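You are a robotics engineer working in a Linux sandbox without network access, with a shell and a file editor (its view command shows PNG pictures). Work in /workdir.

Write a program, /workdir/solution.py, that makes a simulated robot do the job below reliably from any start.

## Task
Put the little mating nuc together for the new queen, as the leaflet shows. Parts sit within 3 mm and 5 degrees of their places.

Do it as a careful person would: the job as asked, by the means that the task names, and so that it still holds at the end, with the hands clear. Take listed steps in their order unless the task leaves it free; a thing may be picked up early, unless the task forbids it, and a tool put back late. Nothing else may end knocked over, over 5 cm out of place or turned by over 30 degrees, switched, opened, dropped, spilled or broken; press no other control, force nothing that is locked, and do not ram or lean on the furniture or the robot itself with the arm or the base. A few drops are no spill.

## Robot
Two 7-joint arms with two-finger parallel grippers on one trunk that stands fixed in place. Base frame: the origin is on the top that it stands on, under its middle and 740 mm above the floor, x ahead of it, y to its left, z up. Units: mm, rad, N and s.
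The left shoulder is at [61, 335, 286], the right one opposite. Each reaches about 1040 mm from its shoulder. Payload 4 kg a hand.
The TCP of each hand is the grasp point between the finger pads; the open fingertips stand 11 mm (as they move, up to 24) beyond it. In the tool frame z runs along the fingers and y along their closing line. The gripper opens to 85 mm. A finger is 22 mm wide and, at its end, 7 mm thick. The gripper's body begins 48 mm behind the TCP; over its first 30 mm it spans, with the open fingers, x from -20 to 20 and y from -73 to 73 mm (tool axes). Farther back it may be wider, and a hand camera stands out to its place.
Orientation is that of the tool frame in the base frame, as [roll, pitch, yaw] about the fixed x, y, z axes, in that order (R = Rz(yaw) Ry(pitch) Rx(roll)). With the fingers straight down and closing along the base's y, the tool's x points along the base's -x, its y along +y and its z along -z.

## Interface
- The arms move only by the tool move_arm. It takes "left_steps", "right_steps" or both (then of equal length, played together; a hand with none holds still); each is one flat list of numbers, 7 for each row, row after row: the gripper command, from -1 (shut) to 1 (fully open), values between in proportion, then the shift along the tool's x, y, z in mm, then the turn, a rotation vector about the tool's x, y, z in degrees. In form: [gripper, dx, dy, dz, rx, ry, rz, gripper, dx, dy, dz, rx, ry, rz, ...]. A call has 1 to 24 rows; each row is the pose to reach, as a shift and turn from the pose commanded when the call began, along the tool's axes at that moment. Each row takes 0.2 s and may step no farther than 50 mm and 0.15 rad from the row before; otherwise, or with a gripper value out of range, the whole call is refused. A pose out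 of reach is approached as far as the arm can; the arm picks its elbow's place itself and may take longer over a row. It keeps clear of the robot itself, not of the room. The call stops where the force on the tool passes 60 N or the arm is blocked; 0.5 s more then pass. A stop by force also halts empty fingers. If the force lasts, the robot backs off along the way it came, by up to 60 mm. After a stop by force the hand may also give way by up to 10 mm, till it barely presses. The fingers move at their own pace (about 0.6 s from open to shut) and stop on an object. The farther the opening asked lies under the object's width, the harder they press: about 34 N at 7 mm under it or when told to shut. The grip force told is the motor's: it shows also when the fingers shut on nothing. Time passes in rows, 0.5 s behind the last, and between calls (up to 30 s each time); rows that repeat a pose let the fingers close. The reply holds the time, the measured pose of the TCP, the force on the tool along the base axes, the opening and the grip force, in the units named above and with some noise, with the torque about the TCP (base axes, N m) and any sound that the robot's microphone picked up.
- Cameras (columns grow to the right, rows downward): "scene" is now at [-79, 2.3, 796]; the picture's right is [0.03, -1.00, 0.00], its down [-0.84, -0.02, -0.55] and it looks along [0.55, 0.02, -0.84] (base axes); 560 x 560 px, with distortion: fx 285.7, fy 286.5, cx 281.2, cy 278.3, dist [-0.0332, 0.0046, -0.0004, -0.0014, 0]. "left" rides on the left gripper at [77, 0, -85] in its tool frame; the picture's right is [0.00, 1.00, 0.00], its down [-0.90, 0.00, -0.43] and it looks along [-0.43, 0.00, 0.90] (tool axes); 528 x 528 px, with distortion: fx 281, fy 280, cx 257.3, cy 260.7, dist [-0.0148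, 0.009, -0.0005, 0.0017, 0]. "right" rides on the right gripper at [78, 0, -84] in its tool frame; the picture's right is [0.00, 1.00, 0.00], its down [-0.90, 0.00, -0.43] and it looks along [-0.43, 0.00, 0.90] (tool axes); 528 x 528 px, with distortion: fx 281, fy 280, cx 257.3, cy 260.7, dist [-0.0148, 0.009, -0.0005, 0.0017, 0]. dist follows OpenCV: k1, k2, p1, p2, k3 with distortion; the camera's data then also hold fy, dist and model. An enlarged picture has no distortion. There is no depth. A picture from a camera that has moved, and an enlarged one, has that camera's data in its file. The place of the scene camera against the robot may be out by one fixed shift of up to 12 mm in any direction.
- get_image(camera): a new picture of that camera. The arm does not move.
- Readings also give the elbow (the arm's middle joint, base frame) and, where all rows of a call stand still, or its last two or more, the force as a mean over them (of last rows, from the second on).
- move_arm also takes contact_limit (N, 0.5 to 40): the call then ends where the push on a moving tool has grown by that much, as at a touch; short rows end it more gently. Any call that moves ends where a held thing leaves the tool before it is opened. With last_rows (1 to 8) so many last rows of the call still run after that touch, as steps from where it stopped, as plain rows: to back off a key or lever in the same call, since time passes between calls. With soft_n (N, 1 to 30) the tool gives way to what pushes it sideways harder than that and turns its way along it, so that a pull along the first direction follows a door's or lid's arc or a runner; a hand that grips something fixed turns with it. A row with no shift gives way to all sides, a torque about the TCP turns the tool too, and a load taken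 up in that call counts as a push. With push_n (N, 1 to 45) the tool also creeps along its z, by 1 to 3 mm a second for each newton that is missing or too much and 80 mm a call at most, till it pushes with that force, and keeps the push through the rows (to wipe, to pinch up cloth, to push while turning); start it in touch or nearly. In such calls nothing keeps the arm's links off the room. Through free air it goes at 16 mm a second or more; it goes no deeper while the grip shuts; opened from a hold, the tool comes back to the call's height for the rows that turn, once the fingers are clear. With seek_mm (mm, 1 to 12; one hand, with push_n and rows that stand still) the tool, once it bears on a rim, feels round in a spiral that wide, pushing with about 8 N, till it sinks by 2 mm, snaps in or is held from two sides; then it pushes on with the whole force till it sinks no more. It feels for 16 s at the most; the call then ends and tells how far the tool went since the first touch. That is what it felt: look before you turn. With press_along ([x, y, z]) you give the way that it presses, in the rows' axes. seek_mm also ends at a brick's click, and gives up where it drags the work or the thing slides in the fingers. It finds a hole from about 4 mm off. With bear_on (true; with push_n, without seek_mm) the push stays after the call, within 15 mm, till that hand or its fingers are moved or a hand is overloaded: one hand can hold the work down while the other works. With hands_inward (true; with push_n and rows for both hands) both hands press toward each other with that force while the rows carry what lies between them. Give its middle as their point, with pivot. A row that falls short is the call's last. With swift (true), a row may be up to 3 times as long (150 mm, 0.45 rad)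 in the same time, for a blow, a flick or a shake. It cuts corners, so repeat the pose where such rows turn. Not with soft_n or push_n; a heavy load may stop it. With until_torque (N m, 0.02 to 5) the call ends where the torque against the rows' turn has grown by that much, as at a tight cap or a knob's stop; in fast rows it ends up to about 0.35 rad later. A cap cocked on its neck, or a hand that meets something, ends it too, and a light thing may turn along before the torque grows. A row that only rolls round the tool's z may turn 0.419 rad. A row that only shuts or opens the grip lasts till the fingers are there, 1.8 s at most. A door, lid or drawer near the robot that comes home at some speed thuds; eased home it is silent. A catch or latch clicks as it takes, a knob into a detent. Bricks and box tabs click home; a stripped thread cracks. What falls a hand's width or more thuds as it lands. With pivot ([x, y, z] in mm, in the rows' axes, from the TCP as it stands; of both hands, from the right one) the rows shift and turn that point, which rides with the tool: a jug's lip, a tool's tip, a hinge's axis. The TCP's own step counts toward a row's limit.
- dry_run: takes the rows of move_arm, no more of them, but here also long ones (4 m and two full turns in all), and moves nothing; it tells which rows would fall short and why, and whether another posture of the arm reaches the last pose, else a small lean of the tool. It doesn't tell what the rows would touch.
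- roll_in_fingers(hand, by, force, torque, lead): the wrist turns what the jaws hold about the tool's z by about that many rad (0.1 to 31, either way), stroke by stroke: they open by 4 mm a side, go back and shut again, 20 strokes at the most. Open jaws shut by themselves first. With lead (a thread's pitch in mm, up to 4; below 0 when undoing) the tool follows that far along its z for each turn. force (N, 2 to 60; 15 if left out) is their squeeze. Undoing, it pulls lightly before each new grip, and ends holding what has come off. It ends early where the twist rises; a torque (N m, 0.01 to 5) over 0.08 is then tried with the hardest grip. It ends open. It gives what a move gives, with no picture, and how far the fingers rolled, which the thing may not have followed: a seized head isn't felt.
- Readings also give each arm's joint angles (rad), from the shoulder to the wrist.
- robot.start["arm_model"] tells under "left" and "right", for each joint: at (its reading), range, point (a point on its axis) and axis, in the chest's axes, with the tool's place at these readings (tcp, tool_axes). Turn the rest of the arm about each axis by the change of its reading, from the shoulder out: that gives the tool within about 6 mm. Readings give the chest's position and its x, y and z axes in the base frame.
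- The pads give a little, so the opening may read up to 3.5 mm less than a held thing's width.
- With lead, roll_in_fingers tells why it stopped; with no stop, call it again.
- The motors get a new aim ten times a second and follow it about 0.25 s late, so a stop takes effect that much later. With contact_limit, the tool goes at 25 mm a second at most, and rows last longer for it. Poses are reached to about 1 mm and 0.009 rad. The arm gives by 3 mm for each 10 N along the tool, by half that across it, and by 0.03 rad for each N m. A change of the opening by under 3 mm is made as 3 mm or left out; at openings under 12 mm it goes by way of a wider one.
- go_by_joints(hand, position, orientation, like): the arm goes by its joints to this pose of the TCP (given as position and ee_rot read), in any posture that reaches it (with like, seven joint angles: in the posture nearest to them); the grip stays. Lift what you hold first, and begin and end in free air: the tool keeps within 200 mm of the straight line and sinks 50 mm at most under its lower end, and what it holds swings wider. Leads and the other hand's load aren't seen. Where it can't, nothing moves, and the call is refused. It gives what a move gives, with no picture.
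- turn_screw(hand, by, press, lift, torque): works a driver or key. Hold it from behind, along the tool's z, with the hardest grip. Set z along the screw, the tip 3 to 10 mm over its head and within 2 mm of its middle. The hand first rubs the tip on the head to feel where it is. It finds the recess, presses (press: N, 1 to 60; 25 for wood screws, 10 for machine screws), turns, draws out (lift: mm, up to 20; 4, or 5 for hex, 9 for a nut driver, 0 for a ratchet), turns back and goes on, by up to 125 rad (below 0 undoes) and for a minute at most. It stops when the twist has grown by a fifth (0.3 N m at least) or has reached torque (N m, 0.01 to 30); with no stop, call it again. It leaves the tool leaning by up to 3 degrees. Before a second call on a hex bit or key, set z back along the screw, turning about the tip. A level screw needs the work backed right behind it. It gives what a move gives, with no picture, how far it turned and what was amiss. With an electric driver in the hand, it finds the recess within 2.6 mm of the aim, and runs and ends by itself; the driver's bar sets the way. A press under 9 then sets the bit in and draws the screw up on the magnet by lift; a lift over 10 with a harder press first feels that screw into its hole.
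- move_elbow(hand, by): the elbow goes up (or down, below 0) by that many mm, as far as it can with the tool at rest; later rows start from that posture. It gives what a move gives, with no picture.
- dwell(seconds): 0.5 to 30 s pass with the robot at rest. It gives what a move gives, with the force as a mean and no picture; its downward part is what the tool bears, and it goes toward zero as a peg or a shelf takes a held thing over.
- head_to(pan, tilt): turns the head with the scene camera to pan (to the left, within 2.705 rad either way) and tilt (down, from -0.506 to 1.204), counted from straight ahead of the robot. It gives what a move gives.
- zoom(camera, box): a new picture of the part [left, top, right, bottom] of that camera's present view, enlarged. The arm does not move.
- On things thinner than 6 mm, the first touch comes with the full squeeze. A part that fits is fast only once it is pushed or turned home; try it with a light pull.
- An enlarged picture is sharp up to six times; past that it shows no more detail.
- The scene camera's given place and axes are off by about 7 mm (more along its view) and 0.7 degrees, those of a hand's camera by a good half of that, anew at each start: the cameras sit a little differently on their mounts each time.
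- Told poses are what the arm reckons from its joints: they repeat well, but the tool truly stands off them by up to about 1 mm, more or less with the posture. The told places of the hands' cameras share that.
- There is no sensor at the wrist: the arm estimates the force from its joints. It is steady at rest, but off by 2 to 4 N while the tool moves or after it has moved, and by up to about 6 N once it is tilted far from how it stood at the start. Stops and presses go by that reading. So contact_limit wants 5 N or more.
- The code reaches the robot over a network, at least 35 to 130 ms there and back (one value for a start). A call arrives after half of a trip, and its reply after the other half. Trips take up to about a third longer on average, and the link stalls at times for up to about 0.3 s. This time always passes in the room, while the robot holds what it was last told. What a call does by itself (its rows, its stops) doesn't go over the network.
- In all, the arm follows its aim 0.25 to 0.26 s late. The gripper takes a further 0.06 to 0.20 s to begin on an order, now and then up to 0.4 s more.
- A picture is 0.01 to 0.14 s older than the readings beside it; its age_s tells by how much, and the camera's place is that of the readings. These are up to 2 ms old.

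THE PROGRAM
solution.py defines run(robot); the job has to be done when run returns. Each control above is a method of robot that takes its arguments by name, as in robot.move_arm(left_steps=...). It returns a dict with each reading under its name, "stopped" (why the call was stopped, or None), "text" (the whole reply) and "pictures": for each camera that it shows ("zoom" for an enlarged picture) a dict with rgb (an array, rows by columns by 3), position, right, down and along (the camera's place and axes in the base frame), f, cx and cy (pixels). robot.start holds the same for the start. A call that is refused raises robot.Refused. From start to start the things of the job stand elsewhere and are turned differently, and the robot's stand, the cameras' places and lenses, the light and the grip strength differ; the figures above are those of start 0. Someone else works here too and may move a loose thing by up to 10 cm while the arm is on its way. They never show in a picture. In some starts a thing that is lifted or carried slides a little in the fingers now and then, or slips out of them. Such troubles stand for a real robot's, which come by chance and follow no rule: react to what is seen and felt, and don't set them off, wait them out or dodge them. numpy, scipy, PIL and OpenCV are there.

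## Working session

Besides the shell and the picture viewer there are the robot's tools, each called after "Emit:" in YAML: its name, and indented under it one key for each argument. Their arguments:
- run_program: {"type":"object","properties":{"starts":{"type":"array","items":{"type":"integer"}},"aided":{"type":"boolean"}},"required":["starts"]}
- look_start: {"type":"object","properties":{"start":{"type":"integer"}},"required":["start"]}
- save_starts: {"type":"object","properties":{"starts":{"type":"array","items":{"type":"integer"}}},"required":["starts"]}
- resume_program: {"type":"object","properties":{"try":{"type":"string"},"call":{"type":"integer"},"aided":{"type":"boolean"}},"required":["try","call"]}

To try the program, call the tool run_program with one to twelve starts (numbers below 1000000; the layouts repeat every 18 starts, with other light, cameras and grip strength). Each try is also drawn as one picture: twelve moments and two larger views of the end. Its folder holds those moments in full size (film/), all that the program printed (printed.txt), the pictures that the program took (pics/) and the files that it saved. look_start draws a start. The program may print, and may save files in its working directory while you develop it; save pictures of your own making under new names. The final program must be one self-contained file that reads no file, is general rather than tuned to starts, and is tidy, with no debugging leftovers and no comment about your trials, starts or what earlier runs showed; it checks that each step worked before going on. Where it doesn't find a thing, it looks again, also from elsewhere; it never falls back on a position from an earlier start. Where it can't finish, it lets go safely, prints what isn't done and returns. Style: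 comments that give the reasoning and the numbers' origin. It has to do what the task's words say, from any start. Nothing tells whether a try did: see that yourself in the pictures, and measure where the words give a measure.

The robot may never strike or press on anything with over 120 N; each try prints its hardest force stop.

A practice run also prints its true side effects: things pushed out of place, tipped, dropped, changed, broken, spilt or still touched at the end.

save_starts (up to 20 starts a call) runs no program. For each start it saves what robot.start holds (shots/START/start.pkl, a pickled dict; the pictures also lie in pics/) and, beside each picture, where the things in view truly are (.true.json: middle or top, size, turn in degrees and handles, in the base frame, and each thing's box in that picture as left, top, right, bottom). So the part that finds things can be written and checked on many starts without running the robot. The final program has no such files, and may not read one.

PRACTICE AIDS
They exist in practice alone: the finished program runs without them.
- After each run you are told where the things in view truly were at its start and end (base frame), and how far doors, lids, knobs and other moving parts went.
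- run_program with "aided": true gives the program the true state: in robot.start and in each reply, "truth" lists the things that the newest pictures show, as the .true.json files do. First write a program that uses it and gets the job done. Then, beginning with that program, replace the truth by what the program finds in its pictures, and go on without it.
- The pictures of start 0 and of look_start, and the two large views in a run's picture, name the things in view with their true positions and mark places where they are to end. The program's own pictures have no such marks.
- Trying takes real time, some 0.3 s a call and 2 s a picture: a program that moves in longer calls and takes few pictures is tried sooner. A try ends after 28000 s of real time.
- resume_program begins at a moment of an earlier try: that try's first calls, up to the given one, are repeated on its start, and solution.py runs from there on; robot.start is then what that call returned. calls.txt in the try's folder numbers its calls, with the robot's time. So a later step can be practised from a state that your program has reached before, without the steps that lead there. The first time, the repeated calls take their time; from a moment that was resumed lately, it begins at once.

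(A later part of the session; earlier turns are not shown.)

Emit:
run_program:
  starts: [96,97,98,99,100,101,103,104,105,106,107,109]

```text
start 96: the program ran to its end; ended at 640 s after 359 calls; force stops 0; side effects: none; picture: runs/025_start96/film.png
truly, at the start (base frame, mm): nuc body middle [450.0, 55.0, 63.0], turned 47.0 degrees; queen excluder middle [303.0, -283.0, 52.0], turned 47.0 degrees; fondant feeder middle [186.0, -152.0, 46.0], turned 33.0 degrees; comb frame middle [421.0, -156.0, 48.0], turned 47.0 degrees; comb frame middle [382.0, -198.0, 48.0], turned 47.0 degrees; comb frame middle [342.0, -241.0, 48.0], turned 47.0 degrees; entrance slide middle [339.0, -89.0, 12.0], turned 23.0 degrees; vent slide middle [489.0, -63.0, 15.0], turned 6.0 degrees; crown board middle [735.0, 167.0, 28.0], turned 47.0 degrees; cell plug middle [544.0, -46.0, 26.0], turned -27.0 degrees; feed hole cork middle [652.0, 29.0, 33.0], turned 47.0 degrees; nuc roof middle [668.0, 324.0, 36.0], turned -128.0 degrees; nuc leaflet middle [217.0, 205.0, 133.0], turned 40.0 degrees; nuc board middle [484.0, 24.0, 16.0], turned 47.0 degrees
truly, at the end (base frame, mm): nuc body middle [451.0, 55.0, 63.0], turned 47.0 degrees; fondant feeder middle [490.0, 104.0, 58.0], turned 47.0 degrees; comb frame middle [399.0, 4.0, 67.0], turned 48.0 degrees; comb frame middle [424.0, 31.0, 67.0], turned 47.0 degrees; entrance slide middle [475.0, -33.0, 54.0], turned 47.0 degrees; vent slide middle [540.0, 37.0, 54.0], turned 47.0 degrees; crown board middle [448.0, 57.0, 117.0], turned 47.0 degrees; cell plug middle [436.0, 44.0, 109.0], turned -40.0 degrees; feed hole cork middle [491.0, 104.0, 114.0], turned 19.0 degrees; nuc roof middle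 [448.0, 57.0, 133.0], turned -132.0 degrees; red t-shirt middle [599.0, 554.0, 32.0], its own corners (two of the hem, then the upper outer ends) [[658.0, 502.0, 1.0], [601.0, 546.0, 1.0], [634.0, 659.0, 1.0], [584.0, 461.0, 1.0]], the middle of its top edge [556.0, 629.0, 5.0], 20% lying open; nuc leaflet middle [217.0, 205.0, 133.0], turned 40.0 degrees
The queen excluder is in.
The feeder is in.
The comb frame is in.
The comb frame is in.
The comb frame is in.
The vent slide is in.
The entrance slide is in.
The crown board is in.
Trying again: the cork has left the fingers
The cork is in.
The cell plug is in.
The roof is in.
The nuc is put together.

start 97: the program ran to its end; ended at 537 s after 308 calls; force stops 0; side effects: none; picture: runs/025_start97/film.png
truly, at the start (base frame, mm): nuc body middle [419.0, 0.0, 63.0], turned 90.0 degrees; queen excluder middle [540.0, -348.0, 52.0], turned 90.0 degrees; fondant feeder middle [379.0, -372.0, 46.0], turned -117.0 degrees; comb frame middle [540.0, -175.0, 48.0], turned 90.0 degrees; comb frame middle [540.0, -233.0, 48.0], turned 90.0 degrees; comb frame middle [540.0, -291.0, 48.0], turned 90.0 degrees; entrance slide middle [591.0, -95.0, 46.0], turned 90.0 degrees; vent slide middle [546.0, 10.0, 22.0], turned -19.0 degrees; crown board middle [553.0, 275.0, 28.0], turned 90.0 degrees; cell plug middle [530.0, 97.0, 26.0], turned -128.0 degrees; feed hole cork middle [585.0, 118.0, 33.0], turned 90.0 degrees; nuc roof middle [387.0, 275.0, 36.0], turned 90.0 degrees; nuc board middle [465.0, 0.0, 16.0], turned 90.0 degrees; nuc leaflet middle [163.0, -47.0, 133.0], turned 88.0 degrees
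truly, at the end (base frame, mm): nuc body middle [419.0, 0.0, 63.0], turned 90.0 degrees; comb frame middle [415.0, -72.0, 67.0], turned 90.0 degrees; comb frame middle [415.0, -36.0, 67.0], turned 90.0 degrees; entrance slide middle [497.0, -48.0, 54.0], turned 90.0 degrees; vent slide middle [497.0, 47.0, 54.0], turned 90.0 degrees; crown board middle [415.0, -1.0, 117.0], turned 89.0 degrees; cell plug middle [415.0, -18.0, 109.0], turned -136.0 degrees; feed hole cork middle [415.0, 62.0, 114.0], turned 89.0 degrees; nuc roof middle [415.0, -1.0, 133.0], turned 90.0 degrees; red t-shirt middle [182.0, 466.0, 32.0], its own corners (two of the hem, then the upper outer ends) [[261.0, 470.0, 1.0], [189.0, 462.0, 1.0], [133.0, 564.0, 1.0], [237.0, 389.0, 1.0]], the middle of its top edge [98.0, 488.0, 5.0], 20% lying open
The queen excluder is in.
The feeder is in.
The comb frame is in.
The comb frame is in.
The comb frame is in.
Trying again: the vent slide can't be put in as it was held
The vent slide is in.
The entrance slide is in.
The crown board is in.
The cork is in.
The cell plug is in.
The roof is in.
The nuc is put together.

start 98: the program ran to its end; ended at 477 s after 298 calls; force stops 0; side effects: none; picture: runs/025_start98/film.png
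truly, at the start (base frame, mm): nuc body middle [438.0, 57.0, 63.0], turned 45.0 degrees; queen excluder middle [277.0, -275.0, 52.0], turned 45.0 degrees; fondant feeder middle [166.0, -129.0, 46.0], turned -53.0 degrees; comb frame middle [400.0, -152.0, 48.0], turned 45.0 degrees; comb frame middle [359.0, -193.0, 48.0], turned 45.0 degrees; comb frame middle [317.0, -234.0, 48.0], turned 45.0 degrees; entrance slide middle [484.0, -188.0, 7.0], turned 103.0 degrees; vent slide middle [498.0, -64.0, 20.0], turned 165.0 degrees; crown board middle [727.0, 157.0, 28.0], turned 45.0 degrees; cell plug middle [537.0, -6.0, 26.0], turned 170.0 degrees; feed hole cork middle [639.0, 23.0, 33.0], turned 45.0 degrees; nuc roof middle [610.0, 274.0, 36.0], turned 45.0 degrees; nuc leaflet middle [196.0, 209.0, 133.0], turned 38.0 degrees; nuc board middle [470.0, 25.0, 16.0], turned 45.0 degrees
truly, at the end (base frame, mm): nuc body middle [438.0, 57.0, 63.0], turned 45.0 degrees; fondant feeder middle [480.0, 103.0, 58.0], turned -135.0 degrees; comb frame middle [384.0, 9.0, 67.0], turned 45.0 degrees; comb frame middle [409.0, 34.0, 67.0], turned 45.0 degrees; entrance slide middle [458.0, -32.0, 54.0], turned 45.0 degrees; vent slide middle [527.0, 36.0, 54.0], turned 45.0 degrees; crown board middle [434.0, 60.0, 117.0], turned 45.0 degrees; cell plug middle [423.0, 47.0, 109.0], turned 180.0 degrees; feed hole cork middle [479.0, 105.0, 114.0], turned 45.0 degrees; nuc roof middle [435.0, 59.0, 133.0], turned 45.0 degrees; red t-shirt middle [599.0, 554.0, 32.0], its own corners (two of the hem, then the upper outer ends) [[659.0, 502.0, 1.0], [601.0, 546.0, 1.0], [634.0, 659.0, 1.0], [584.0, 461.0, 1.0]], the middle of its top edge [556.0, 629.0, 5.0], 20%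 lying open; nuc leaflet middle [196.0, 209.0, 133.0], turned 38.0 degrees
The queen excluder is in.
The feeder is in.
The comb frame is in.
The comb frame is in.
The comb frame is in.
The vent slide is in.
The entrance slide is in.
The crown board is in.
The cork is in.
The cell plug is in.
The roof is in.
The nuc is put together.

start 99: the program ran to its end; ended at 691 s after 402 calls; force stops 0; side effects: none; picture: runs/025_start99/film.png
truly, at the start (base frame, mm): nuc body middle [419.0, 100.0, 63.0], turned 90.0 degrees; queen excluder middle [540.0, -248.0, 52.0], turned 90.0 degrees; fondant feeder middle [374.0, -213.0, 46.0], turned -172.0 degrees; comb frame middle [540.0, -75.0, 48.0], turned 90.0 degrees; comb frame middle [540.0, -133.0, 48.0], turned 90.0 degrees; comb frame middle [540.0, -191.0, 48.0], turned 90.0 degrees; entrance slide middle [424.0, -85.0, 12.0], turned -71.0 degrees; vent slide middle [538.0, 108.0, 12.0], turned 2.0 degrees; crown board middle [553.0, 375.0, 28.0], turned 90.0 degrees; cell plug middle [520.0, 168.0, 26.0], turned -38.0 degrees; feed hole cork middle [585.0, 218.0, 33.0], turned 90.0 degrees; nuc roof middle [395.0, 382.0, 36.0], turned 93.0 degrees; nuc leaflet middle [178.0, 19.0, 133.0], turned 86.0 degrees; nuc board middle [465.0, 100.0, 16.0], turned 90.0 degrees
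truly, at the end (base frame, mm): nuc body middle [419.0, 100.0, 63.0], turned 90.0 degrees; queen excluder middle [416.0, 126.0, 64.0], turned 90.0 degrees; fondant feeder middle [416.0, 164.0, 58.0], turned -90.0 degrees; comb frame middle [416.0, 28.0, 67.0], turned 90.0 degrees; comb frame middle [415.0, 64.0, 67.0], turned 90.0 degrees; comb frame middle [416.0, 100.0, 67.0], turned -90.0 degrees; entrance slide middle [497.0, 52.0, 54.0], turned 90.0 degrees; vent slide middle [497.0, 149.0, 54.0], turned 90.0 degrees; crown board middle [416.0, 101.0, 117.0], turned 90.0 degrees; feed hole cork middle [416.0, 163.0, 114.0], turned 90.0 degrees; nuc roof middle [416.0, 101.0, 133.0], turned 90.0 degrees; red t-shirt middle [182.0, 566.0, 32.0], its own corners (two of the hem, then the upper outer ends) [[261.0, 570.0, 1.0], [189.0, 562.0, 1.0], [133.0, 664.0, 1.0], [237.0, 489.0, 1.0]], the middle of its top edge [98.0, 588.0, 5.0], 20% lying open
The queen excluder is in.
The feeder is in.
The comb frame is in.
The comb frame is in.
The comb frame is in.
The vent slide is in.
The entrance slide is in.
The crown board is in.
The cork is in.
The cell plug is in.
Trying again: the nuc body is not where it was
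Trying again: the nuc body is not where it was
Trying again: the nuc body is not where it was
The roof is in.
The nuc is put together.

start 100: the program ran to its end; ended at 538 s after 321 calls; force stops 0; side effects: none; picture: runs/025_start100/film.png
truly, at the start (base frame, mm): nuc body middle [438.0, 57.0, 63.0], turned 45.0 degrees; queen excluder middle [277.0, -275.0, 52.0], turned 45.0 degrees; fondant feeder middle [167.0, -34.0, 44.0], turned 49.0 degrees; comb frame middle [400.0, -152.0, 48.0], turned 45.0 degrees; comb frame middle [359.0, -193.0, 48.0], turned 45.0 degrees; comb frame middle [318.0, -234.0, 48.0], turned 45.0 degrees; entrance slide middle [327.0, -106.0, 12.0], turned -49.0 degrees; vent slide middle [545.0, -79.0, 46.0], turned 45.0 degrees; crown board middle [727.0, 157.0, 28.0], turned 45.0 degrees; cell plug middle [549.0, 1.0, 26.0], turned -12.0 degrees; feed hole cork middle [639.0, 23.0, 33.0], turned 45.0 degrees; nuc roof middle [609.0, 274.0, 36.0], turned 45.0 degrees; nuc leaflet middle [281.0, 246.0, 133.0], turned 45.0 degrees; nuc board middle [470.0, 25.0, 16.0], turned 45.0 degrees
truly, at the end (base frame, mm): nuc body middle [438.0, 57.0, 63.0], turned 45.0 degrees; fondant feeder middle [480.0, 105.0, 58.0], turned 45.0 degrees; comb frame middle [384.0, 10.0, 67.0], turned 45.0 degrees; comb frame middle [409.0, 35.0, 67.0], turned 44.0 degrees; comb frame middle [435.0, 60.0, 67.0], turned 45.0 degrees; entrance slide middle [459.0, -31.0, 54.0], turned 45.0 degrees; vent slide middle [527.0, 37.0, 54.0], turned 45.0 degrees; crown board middle [435.0, 60.0, 117.0], turned 45.0 degrees; cell plug middle [422.0, 46.0, 109.0], turned -16.0 degrees; feed hole cork middle [479.0,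 104.0, 114.0], turned 45.0 degrees; nuc roof middle [435.0, 60.0, 133.0], turned 45.0 degrees; nuc leaflet middle [281.0, 246.0, 133.0], turned 45.0 degrees; red t-shirt middle [599.0, 554.0, 32.0], its own corners (two of the hem, then the upper outer ends) [[658.0, 502.0, 1.0], [601.0, 546.0, 1.0], [634.0, 659.0, 1.0], [584.0, 461.0, 1.0]], the middle of its top edge [556.0, 629.0, 5.0], 20% lying open
The queen excluder is in.
The feeder is in.
The comb frame is in.
The comb frame is in.
The comb frame is in.
The vent slide is in.
The entrance slide is in.
The crown board is in.
The cork is in.
The cell plug is in.
The roof is in.
The nuc is put together.

start 101: the program ran to its end; ended at 1033 s after 508 calls; force stops 0; side effects: none; picture: runs/025_start101/film.png
truly, at the start (base frame, mm): nuc body middle [411.0, 34.0, 63.0], turned -54.0 degrees; queen excluder middle [277.0, -275.0, 52.0], turned 45.0 degrees; fondant feeder middle [160.0, -81.0, 46.0], turned 13.0 degrees; comb frame middle [400.0, -152.0, 48.0], turned 45.0 degrees; comb frame middle [359.0, -193.0, 48.0], turned 45.0 degrees; comb frame middle [317.0, -234.0, 48.0], turned 45.0 degrees; entrance slide middle [585.0, -76.0, 16.0], turned 59.0 degrees; vent slide middle [534.0, 97.0, 12.0], turned 89.0 degrees; crown board middle [727.0, 157.0, 28.0], turned 45.0 degrees; cell plug middle [590.0, -25.0, 28.0], turned 45.0 degrees; feed hole cork middle [639.0, 23.0, 33.0], turned 45.0 degrees; nuc roof middle [610.0, 274.0, 36.0], turned 45.0 degrees; nuc leaflet middle [293.0, 302.0, 133.0], turned 52.0 degrees; nuc board middle [470.0, 25.0, 16.0], turned 45.0 degrees
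truly, at the end (base frame, mm): nuc body middle [412.0, 35.0, 63.0], turned -54.0 degrees; comb frame middle [373.0, 95.0, 67.0], turned 127.0 degrees; comb frame middle [395.0, 67.0, 67.0], turned 127.0 degrees; entrance slide middle [322.0, 28.0, 54.0], turned -54.0 degrees; vent slide middle [378.0, -50.0, 53.0], turned -54.0 degrees; crown board middle [417.0, 37.0, 117.0], turned -54.0 degrees; cell plug middle [407.0, 51.0, 109.0], turned 63.0 degrees; feed hole cork middle [453.0, -14.0, 114.0], turned 82.0 degrees; nuc roof middle [416.0, 38.0, 133.0], turned 126.0 degrees; nuc leaflet middle [293.0, 302.0, 133.0], turned 52.0 degrees; red t-shirt middle [599.0, 554.0, 32.0], its own corners (two of the hem, then the upper outer ends) [[659.0, 502.0, 1.0], [601.0, 546.0, 1.0], [634.0, 659.0, 1.0], [584.0, 461.0, 1.0]], the middle of its top edge [556.0, 629.0, 5.0], 20% lying open
Trying again: the queen excluder has left the fingers
Trying again: there is no way to take the queen excluder and put it in
Trying again: there is no way to take the queen excluder and put it in
Trying again: there is no way to take the queen excluder and put it in
Trying again: there is no way to take the queen excluder and put it in
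Trying again: there is no way to take the queen excluder and put it in
Trying again: there is no way to take the queen excluder and put it in
The queen excluder is in.
The feeder is in.
The comb frame is in.
The comb frame is in.
The comb frame is in.
The vent slide is in.
The entrance slide is in.
The crown board is in.
The cork is in.
The cell plug is in.
The roof is in.
The nuc is put together.

start 103: the program ran to its end; ended at 1029 s after 519 calls; force stops 0; side effects: none; picture: runs/025_start103/film.png
truly, at the start (base frame, mm): nuc body middle [419.0, 88.0, 63.0], turned 48.0 degrees; queen excluder middle [289.0, -264.0, 52.0], turned 46.0 degrees; fondant feeder middle [146.0, -56.0, 44.0], turned -50.0 degrees; comb frame middle [409.0, -139.0, 48.0], turned 46.0 degrees; comb frame middle [369.0, -181.0, 48.0], turned 46.0 degrees; comb frame middle [329.0, -223.0, 48.0], turned 46.0 degrees; entrance slide middle [594.0, -38.0, 21.0], turned 104.0 degrees; vent slide middle [509.0, -38.0, 21.0], turned -175.0 degrees; crown board middle [731.0, 176.0, 28.0], turned 46.0 degrees; cell plug middle [567.0, 1.0, 26.0], turned -47.0 degrees; feed hole cork middle [645.0, 41.0, 33.0], turned 46.0 degrees; nuc roof middle [612.0, 291.0, 36.0], turned 46.0 degrees; nuc leaflet middle [256.0, 244.0, 133.0], turned 42.0 degrees; nuc board middle [477.0, 39.0, 16.0], turned 46.0 degrees
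truly, at the end (base frame, mm): nuc body middle [419.0, 88.0, 63.0], turned 48.0 degrees; comb frame middle [368.0, 37.0, 67.0], turned 48.0 degrees; comb frame middle [393.0, 64.0, 67.0], turned 47.0 degrees; entrance slide middle [444.0, 1.0, 54.0], turned 48.0 degrees; vent slide middle [509.0, 72.0, 54.0], turned 48.0 degrees; crown board middle [416.0, 90.0, 117.0], turned 48.0 degrees; cell plug middle [404.0, 77.0, 109.0], turned -47.0 degrees; feed hole cork middle [458.0, 137.0, 114.0], turned 47.0 degrees; nuc roof middle [417.0, 90.0, 133.0], turned 48.0 degrees; nuc leaflet middle [256.0, 244.0, 133.0], turned 42.0 degrees; red t-shirt middle [599.0, 554.0, 32.0], its own corners (two of the hem, then the upper outer ends) [[658.0, 502.0, 1.0], [601.0, 546.0, 1.0], [634.0, 659.0, 1.0], [584.0, 461.0, 1.0]], the middle of its top edge [556.0, 629.0, 5.0], 20% lying open
The queen excluder is in.
Trying again: there is no way to take the feeder and put it in
Trying again: there is no way to take the feeder and put it in
Trying again: the feeder is nowhere to be seen
Trying again: the feeder is nowhere to be seen
Trying again: the feeder is nowhere to be seen
Trying again: the feeder is nowhere to be seen
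The feeder is in.
Trying again: the comb frame has left the fingers
Trying again: the comb frame is nowhere to be seen
The comb frame is in.
Trying again: the comb frame has left the fingers
The comb frame is in.
The comb frame is in.
The vent slide is in.
The entrance slide is in.
The crown board is in.
The cork is in.
The cell plug is in.
The roof is in.
The nuc is put together.

start 104: the program ran to its end; ended at 600 s after 364 calls; force stops 0; side effects: none; picture: runs/025_start104/film.png
truly, at the start (base frame, mm): nuc body middle [423.0, 82.0, 63.0], turned 79.0 degrees; queen excluder middle [544.0, -241.0, 52.0], turned 91.0 degrees; fondant feeder middle [404.0, -141.0, 46.0], turned 92.0 degrees; comb frame middle [540.0, -67.0, 48.0], turned 91.0 degrees; comb frame middle [541.0, -125.0, 48.0], turned 91.0 degrees; comb frame middle [543.0, -183.0, 48.0], turned 91.0 degrees; entrance slide middle [633.0, -67.0, 9.0], turned -137.0 degrees; vent slide middle [588.0, 89.0, 46.0], turned 91.0 degrees; crown board middle [544.0, 383.0, 28.0], turned 91.0 degrees; cell plug middle [546.0, 87.0, 26.0], turned -19.0 degrees; feed hole cork middle [579.0, 227.0, 33.0], turned 91.0 degrees; nuc roof middle [378.0, 380.0, 36.0], turned 91.0 degrees; nuc leaflet middle [178.0, 24.0, 133.0], turned 90.0 degrees; nuc board middle [462.0, 106.0, 16.0], turned 91.0 degrees
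truly, at the end (base frame, mm): nuc body middle [423.0, 81.0, 63.0], turned 78.0 degrees; queen excluder middle [425.0, 108.0, 64.0], turned 78.0 degrees; fondant feeder middle [431.0, 144.0, 58.0], turned 78.0 degrees; comb frame middle [405.0, 12.0, 67.0], turned 78.0 degrees; comb frame middle [411.0, 47.0, 67.0], turned 79.0 degrees; comb frame middle [420.0, 83.0, 67.0], turned -101.0 degrees; entrance slide middle [489.0, 19.0, 53.0], turned 78.0 degrees; vent slide middle [509.0, 113.0, 54.0], turned 79.0 degrees; crown board middle [420.0, 82.0, 117.0], turned 79.0 degrees; cell plug middle [416.0, 65.0, 109.0], turned -23.0 degrees; feed hole cork middle [432.0, 144.0, 114.0], turned 79.0 degrees; nuc roof middle [419.0, 81.0, 133.0], turned 78.0 degrees; red t-shirt middle [182.0, 566.0, 32.0], its own corners (two of the hem, then the upper outer ends) [[261.0, 570.0, 1.0], [189.0, 562.0, 1.0], [133.0, 664.0, 1.0], [237.0, 489.0, 1.0]], the middle of its top edge [98.0, 588.0, 5.0], 20% lying open
The queen excluder is in.
The feeder is in.
The comb frame is in.
The comb frame is in.
Trying again: the comb frame has left the fingers
The comb frame is in.
The vent slide is in.
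The entrance slide is in.
The crown board is in.
The cork is in.
The cell plug is in.
Trying again: the nuc body is not where it was
The roof is in.
The nuc is put together.

start 105: the program ran to its end; ended at 529 s after 328 calls; force stops 0; side effects: none; picture: runs/025_start105/film.png
truly, at the start (base frame, mm): nuc body middle [461.0, 59.0, 63.0], turned -148.0 degrees; queen excluder middle [277.0, -275.0, 52.0], turned 45.0 degrees; fondant feeder middle [179.0, -71.0, 46.0], turned 36.0 degrees; comb frame middle [400.0, -152.0, 48.0], turned 45.0 degrees; comb frame middle [359.0, -193.0, 48.0], turned 45.0 degrees; comb frame middle [317.0, -234.0, 48.0], turned 45.0 degrees; entrance slide middle [505.0, -171.0, 12.0], turned -48.0 degrees; vent slide middle [545.0, -79.0, 46.0], turned 45.0 degrees; crown board middle [727.0, 157.0, 28.0], turned 45.0 degrees; cell plug middle [590.0, -25.0, 28.0], turned 45.0 degrees; feed hole cork middle [639.0, 23.0, 33.0], turned 45.0 degrees; nuc roof middle [610.0, 274.0, 36.0], turned 45.0 degrees; nuc leaflet middle [284.0, 284.0, 133.0], turned 38.0 degrees; nuc board middle [470.0, 25.0, 16.0], turned 45.0 degrees
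truly, at the end (base frame, mm): nuc body middle [461.0, 59.0, 63.0], turned -147.0 degrees; queen excluder middle [441.0, 41.0, 64.0], turned 32.0 degrees; fondant feeder middle [409.0, 22.0, 58.0], turned 32.0 degrees; comb frame middle [524.0, 94.0, 67.0], turned 33.0 degrees; comb frame middle [493.0, 76.0, 67.0], turned 32.0 degrees; comb frame middle [464.0, 56.0, 67.0], turned 32.0 degrees; entrance slide middle [460.0, 151.0, 54.0], turned -147.0 degrees; vent slide middle [379.0, 99.0, 54.0], turned -147.0 degrees; crown board middle [463.0, 56.0, 117.0], turned -147.0 degrees; cell plug middle [478.0, 65.0, 109.0], turned 33.0 degrees; feed hole cork middle [410.0, 22.0, 114.0], turned 33.0 degrees; nuc roof middle [463.0, 55.0, 133.0], turned 32.0 degrees; nuc leaflet middle [284.0, 284.0, 133.0], turned 38.0 degrees; red t-shirt middle [599.0, 554.0, 32.0], its own corners (two of the hem, then the upper outer ends) [[659.0, 502.0, 1.0], [601.0, 546.0, 1.0], [634.0, 659.0, 1.0], [584.0, 461.0, 1.0]], the middle of its top edge [556.0, 629.0, 5.0], 20% lying open
The queen excluder is in.
The feeder is in.
The comb frame is in.
The comb frame is in.
The comb frame is in.
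The vent slide is in.
The entrance slide is in.
The crown board is in.
The cork is in.
The cell plug is in.
The roof is in.
The nuc is put together.

start 106: the program ran to its end; ended at 566 s after 323 calls; force stops 0; side effects: none; picture: runs/025_start106/film.png
truly, at the start (base frame, mm): nuc body middle [438.0, 65.0, 63.0], turned -176.0 degrees; queen excluder middle [540.0, -248.0, 52.0], turned 90.0 degrees; fondant feeder middle [408.0, -266.0, 46.0], turned 52.0 degrees; comb frame middle [540.0, -75.0, 48.0], turned 90.0 degrees; comb frame middle [540.0, -133.0, 48.0], turned 90.0 degrees; comb frame middle [540.0, -191.0, 48.0], turned 90.0 degrees; entrance slide middle [618.0, 138.0, 13.0], turned 138.0 degrees; vent slide middle [445.0, 204.0, 12.0], turned 120.0 degrees; crown board middle [553.0, 375.0, 28.0], turned 90.0 degrees; cell plug middle [529.0, 182.0, 26.0], turned 126.0 degrees; feed hole cork middle [585.0, 218.0, 33.0], turned 90.0 degrees; nuc roof middle [387.0, 375.0, 36.0], turned 90.0 degrees; nuc leaflet middle [170.0, -2.0, 133.0], turned 94.0 degrees; nuc board middle [465.0, 100.0, 16.0], turned 90.0 degrees
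truly, at the end (base frame, mm): nuc body middle [438.0, 65.0, 63.0], turned -176.0 degrees; comb frame middle [510.0, 66.0, 67.0], turned 3.0 degrees; entrance slide middle [481.0, 146.0, 54.0], turned -176.0 degrees; vent slide middle [385.0, 139.0, 54.0], turned -176.0 degrees; crown board middle [438.0, 61.0, 117.0], turned -176.0 degrees; cell plug middle [456.0, 62.0, 109.0], turned 122.0 degrees; feed hole cork middle [375.0, 57.0, 114.0], turned 94.0 degrees; nuc roof middle [438.0, 60.0, 133.0], turned 4.0 degrees; red t-shirt middle [182.0, 566.0, 32.0], its own corners (two of the hem, then the upper outer ends) [[261.0, 570.0, 1.0], [189.0, 562.0, 1.0], [133.0, 664.0, 1.0], [237.0, 489.0, 1.0]], the middle of its top edge [98.0, 588.0, 5.0], 20% lying open
The queen excluder is in.
The feeder is in.
The comb frame is in.
The comb frame is in.
The comb frame is in.
The vent slide is in.
Trying again: the entrance slide can't be put in as it was held
The entrance slide is in.
The crown board is in.
The cork is in.
The cell plug is in.
The roof is in.
The nuc is put together.

start 107: the program ran to its end; ended at 557 s after 312 calls; force stops 0; side effects: none; picture: runs/025_start107/film.png
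truly, at the start (base frame, mm): nuc body middle [391.0, 3.0, 63.0], turned -104.0 degrees; queen excluder middle [540.0, -348.0, 52.0], turned 90.0 degrees; fondant feeder middle [400.0, -306.0, 46.0], turned 119.0 degrees; comb frame middle [540.0, -175.0, 48.0], turned 90.0 degrees; comb frame middle [540.0, -233.0, 48.0], turned 90.0 degrees; comb frame middle [540.0, -291.0, 48.0], turned 90.0 degrees; entrance slide middle [607.0, -115.0, 17.0], turned 106.0 degrees; vent slide middle [525.0, -10.0, 12.0], turned 147.0 degrees; crown board middle [553.0, 275.0, 28.0], turned 90.0 degrees; cell plug middle [585.0, 50.0, 28.0], turned 90.0 degrees; feed hole cork middle [585.0, 118.0, 33.0], turned 90.0 degrees; nuc roof middle [387.0, 275.0, 36.0], turned 90.0 degrees; nuc board middle [465.0, 0.0, 16.0], turned 90.0 degrees; nuc leaflet middle [158.0, -35.0, 133.0], turned 90.0 degrees
truly, at the end (base frame, mm): nuc body middle [391.0, 3.0, 63.0], turned -103.0 degrees; comb frame middle [412.0, 72.0, 67.0], turned 77.0 degrees; comb frame middle [402.0, 37.0, 67.0], turned 77.0 degrees; entrance slide middle [327.0, 67.0, 54.0], turned -103.0 degrees; vent slide middle [305.0, -25.0, 54.0], turned -103.0 degrees; crown board middle [395.0, 1.0, 117.0], turned -104.0 degrees; cell plug middle [399.0, 18.0, 109.0], turned 77.0 degrees; feed hole cork middle [381.0, -60.0, 114.0], turned 76.0 degrees; nuc roof middle [396.0, 1.0, 133.0], turned 77.0 degrees; red t-shirt middle [182.0, 466.0, 32.0], its own corners (two of the hem, then the upper outer ends) [[261.0, 470.0, 1.0], [189.0, 462.0, 1.0], [133.0, 564.0, 1.0], [237.0, 389.0, 1.0]], the middle of its top edge [98.0, 488.0, 5.0], 20% lying open
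The queen excluder is in.
The feeder is in.
The comb frame is in.
The comb frame is in.
The comb frame is in.
The vent slide is in.
The entrance slide is in.
The crown board is in.
The cork is in.
The cell plug is in.
The roof is in.
The nuc is put together.

start 109: the program ran to its end; ended at 378 s after 265 calls; force stops 0; side effects: none; picture: runs/025_start109/film.png
truly, at the start (base frame, mm): nuc body middle [503.0, 34.0, 63.0], turned 45.0 degrees; queen excluder middle [277.0, -275.0, 52.0], turned 45.0 degrees; fondant feeder middle [178.0, -113.0, 46.0], turned -58.0 degrees; comb frame middle [400.0, -152.0, 48.0], turned 45.0 degrees; comb frame middle [359.0, -193.0, 48.0], turned 45.0 degrees; comb frame middle [318.0, -234.0, 48.0], turned 45.0 degrees; entrance slide middle [492.0, -132.0, 46.0], turned 45.0 degrees; vent slide middle [545.0, -79.0, 46.0], turned 45.0 degrees; crown board middle [727.0, 157.0, 28.0], turned 45.0 degrees; cell plug middle [590.0, -25.0, 28.0], turned 45.0 degrees; feed hole cork middle [639.0, 23.0, 33.0], turned 45.0 degrees; nuc roof middle [609.0, 274.0, 36.0], turned 45.0 degrees; nuc leaflet middle [306.0, 272.0, 133.0], turned 46.0 degrees; nuc board middle [470.0, 25.0, 16.0], turned 45.0 degrees
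truly, at the end (base frame, mm): nuc body middle [504.0, 34.0, 63.0], turned 45.0 degrees; fondant feeder middle [545.0, 82.0, 58.0], turned -135.0 degrees; comb frame middle [451.0, -14.0, 67.0], turned 46.0 degrees; comb frame middle [476.0, 12.0, 67.0], turned 45.0 degrees; entrance slide middle [526.0, -54.0, 54.0], turned 45.0 degrees; vent slide middle [593.0, 14.0, 54.0], turned 45.0 degrees; crown board middle [501.0, 36.0, 117.0], turned 45.0 degrees; nuc roof middle [502.0, 36.0, 133.0], turned 45.0 degrees; nuc leaflet middle [306.0, 272.0, 133.0], turned 46.0 degrees; red t-shirt middle [599.0, 554.0, 32.0], its own corners (two of the hem, then the upper outer ends) [[658.0, 502.0, 1.0], [601.0, 546.0, 1.0], [634.0, 659.0, 1.0], [584.0, 461.0, 1.0]], the middle of its top edge [556.0, 629.0, 5.0], 20% lying open
The queen excluder is in.
The feeder is in.
The comb frame is in.
The comb frame is in.
The comb frame is in.
The vent slide is in.
The entrance slide is in.
The crown board is in.
The cork is in.
The cell plug is in.
The roof is in.
The nuc is put together.
```

```bash
cd /workdir; ls; wc -l src/*.py; ls -d */ | head -50
```

```text
bak_024
body.pkl
build.py
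c1.py
c2.py
c3.py
c4.py
c5.py
cal1.pkl
cal13.pkl
cal2.pkl
cal4.pkl
cal7.pkl
chk.py
col.pkl
data.py
dbg.py
dev.py
dimfit.py
drop.py
drop2.py
e1.py
e2.py
ed.py
lg.py
lib0.py
lib1.py
m.png
m1.png
mkres.py
mont.py
mos.py
nd.py
nd2.py
nd3.py
ov.py
ov1.py
p1.py
p10.py
p2.py
p3.py
p4.py
p5.py
p6.py
p7.py
p8.py
p9.py
pics
q1.py
q10.py
q11.py
q12.py
q13.py
q14.py
q15.py
q16.py
q17.py
q18.py
q19.py
q2.py
q20.py
q21.py
q22.py
q23.py
q3.py
q4.py
q5.py
q6.py
q7.py
q8.py
q9.py
rect.py
res.py
ri.py
rp.py
rs.py
rs2.py
runs
shots
sim.py
slips.py
solution.py
src
st.py
start0
t1.py
t10.py
t11.py
t12.py
t2.py
t20.py
t21.py
t22.py
t23.py
t24.py
t25.py
t26.py
t3.py
t4.py
t5.py
t6.py
t7.py
t8.py
t9.py
tab.py
x1.py
    19 src/00_head.py
   253 src/a_geo.py
   131 src/b_parts.py
   288 src/c_view.py
   203 src/d_find.py
    99 src/e_arm.py
   147 src/f_grips.py
   263 src/g_cell.py
   250 src/h_watch.py
   602 src/i_job.py
  2255 total
bak_024/
pics/
runs/
shots/
src/
start0/
```

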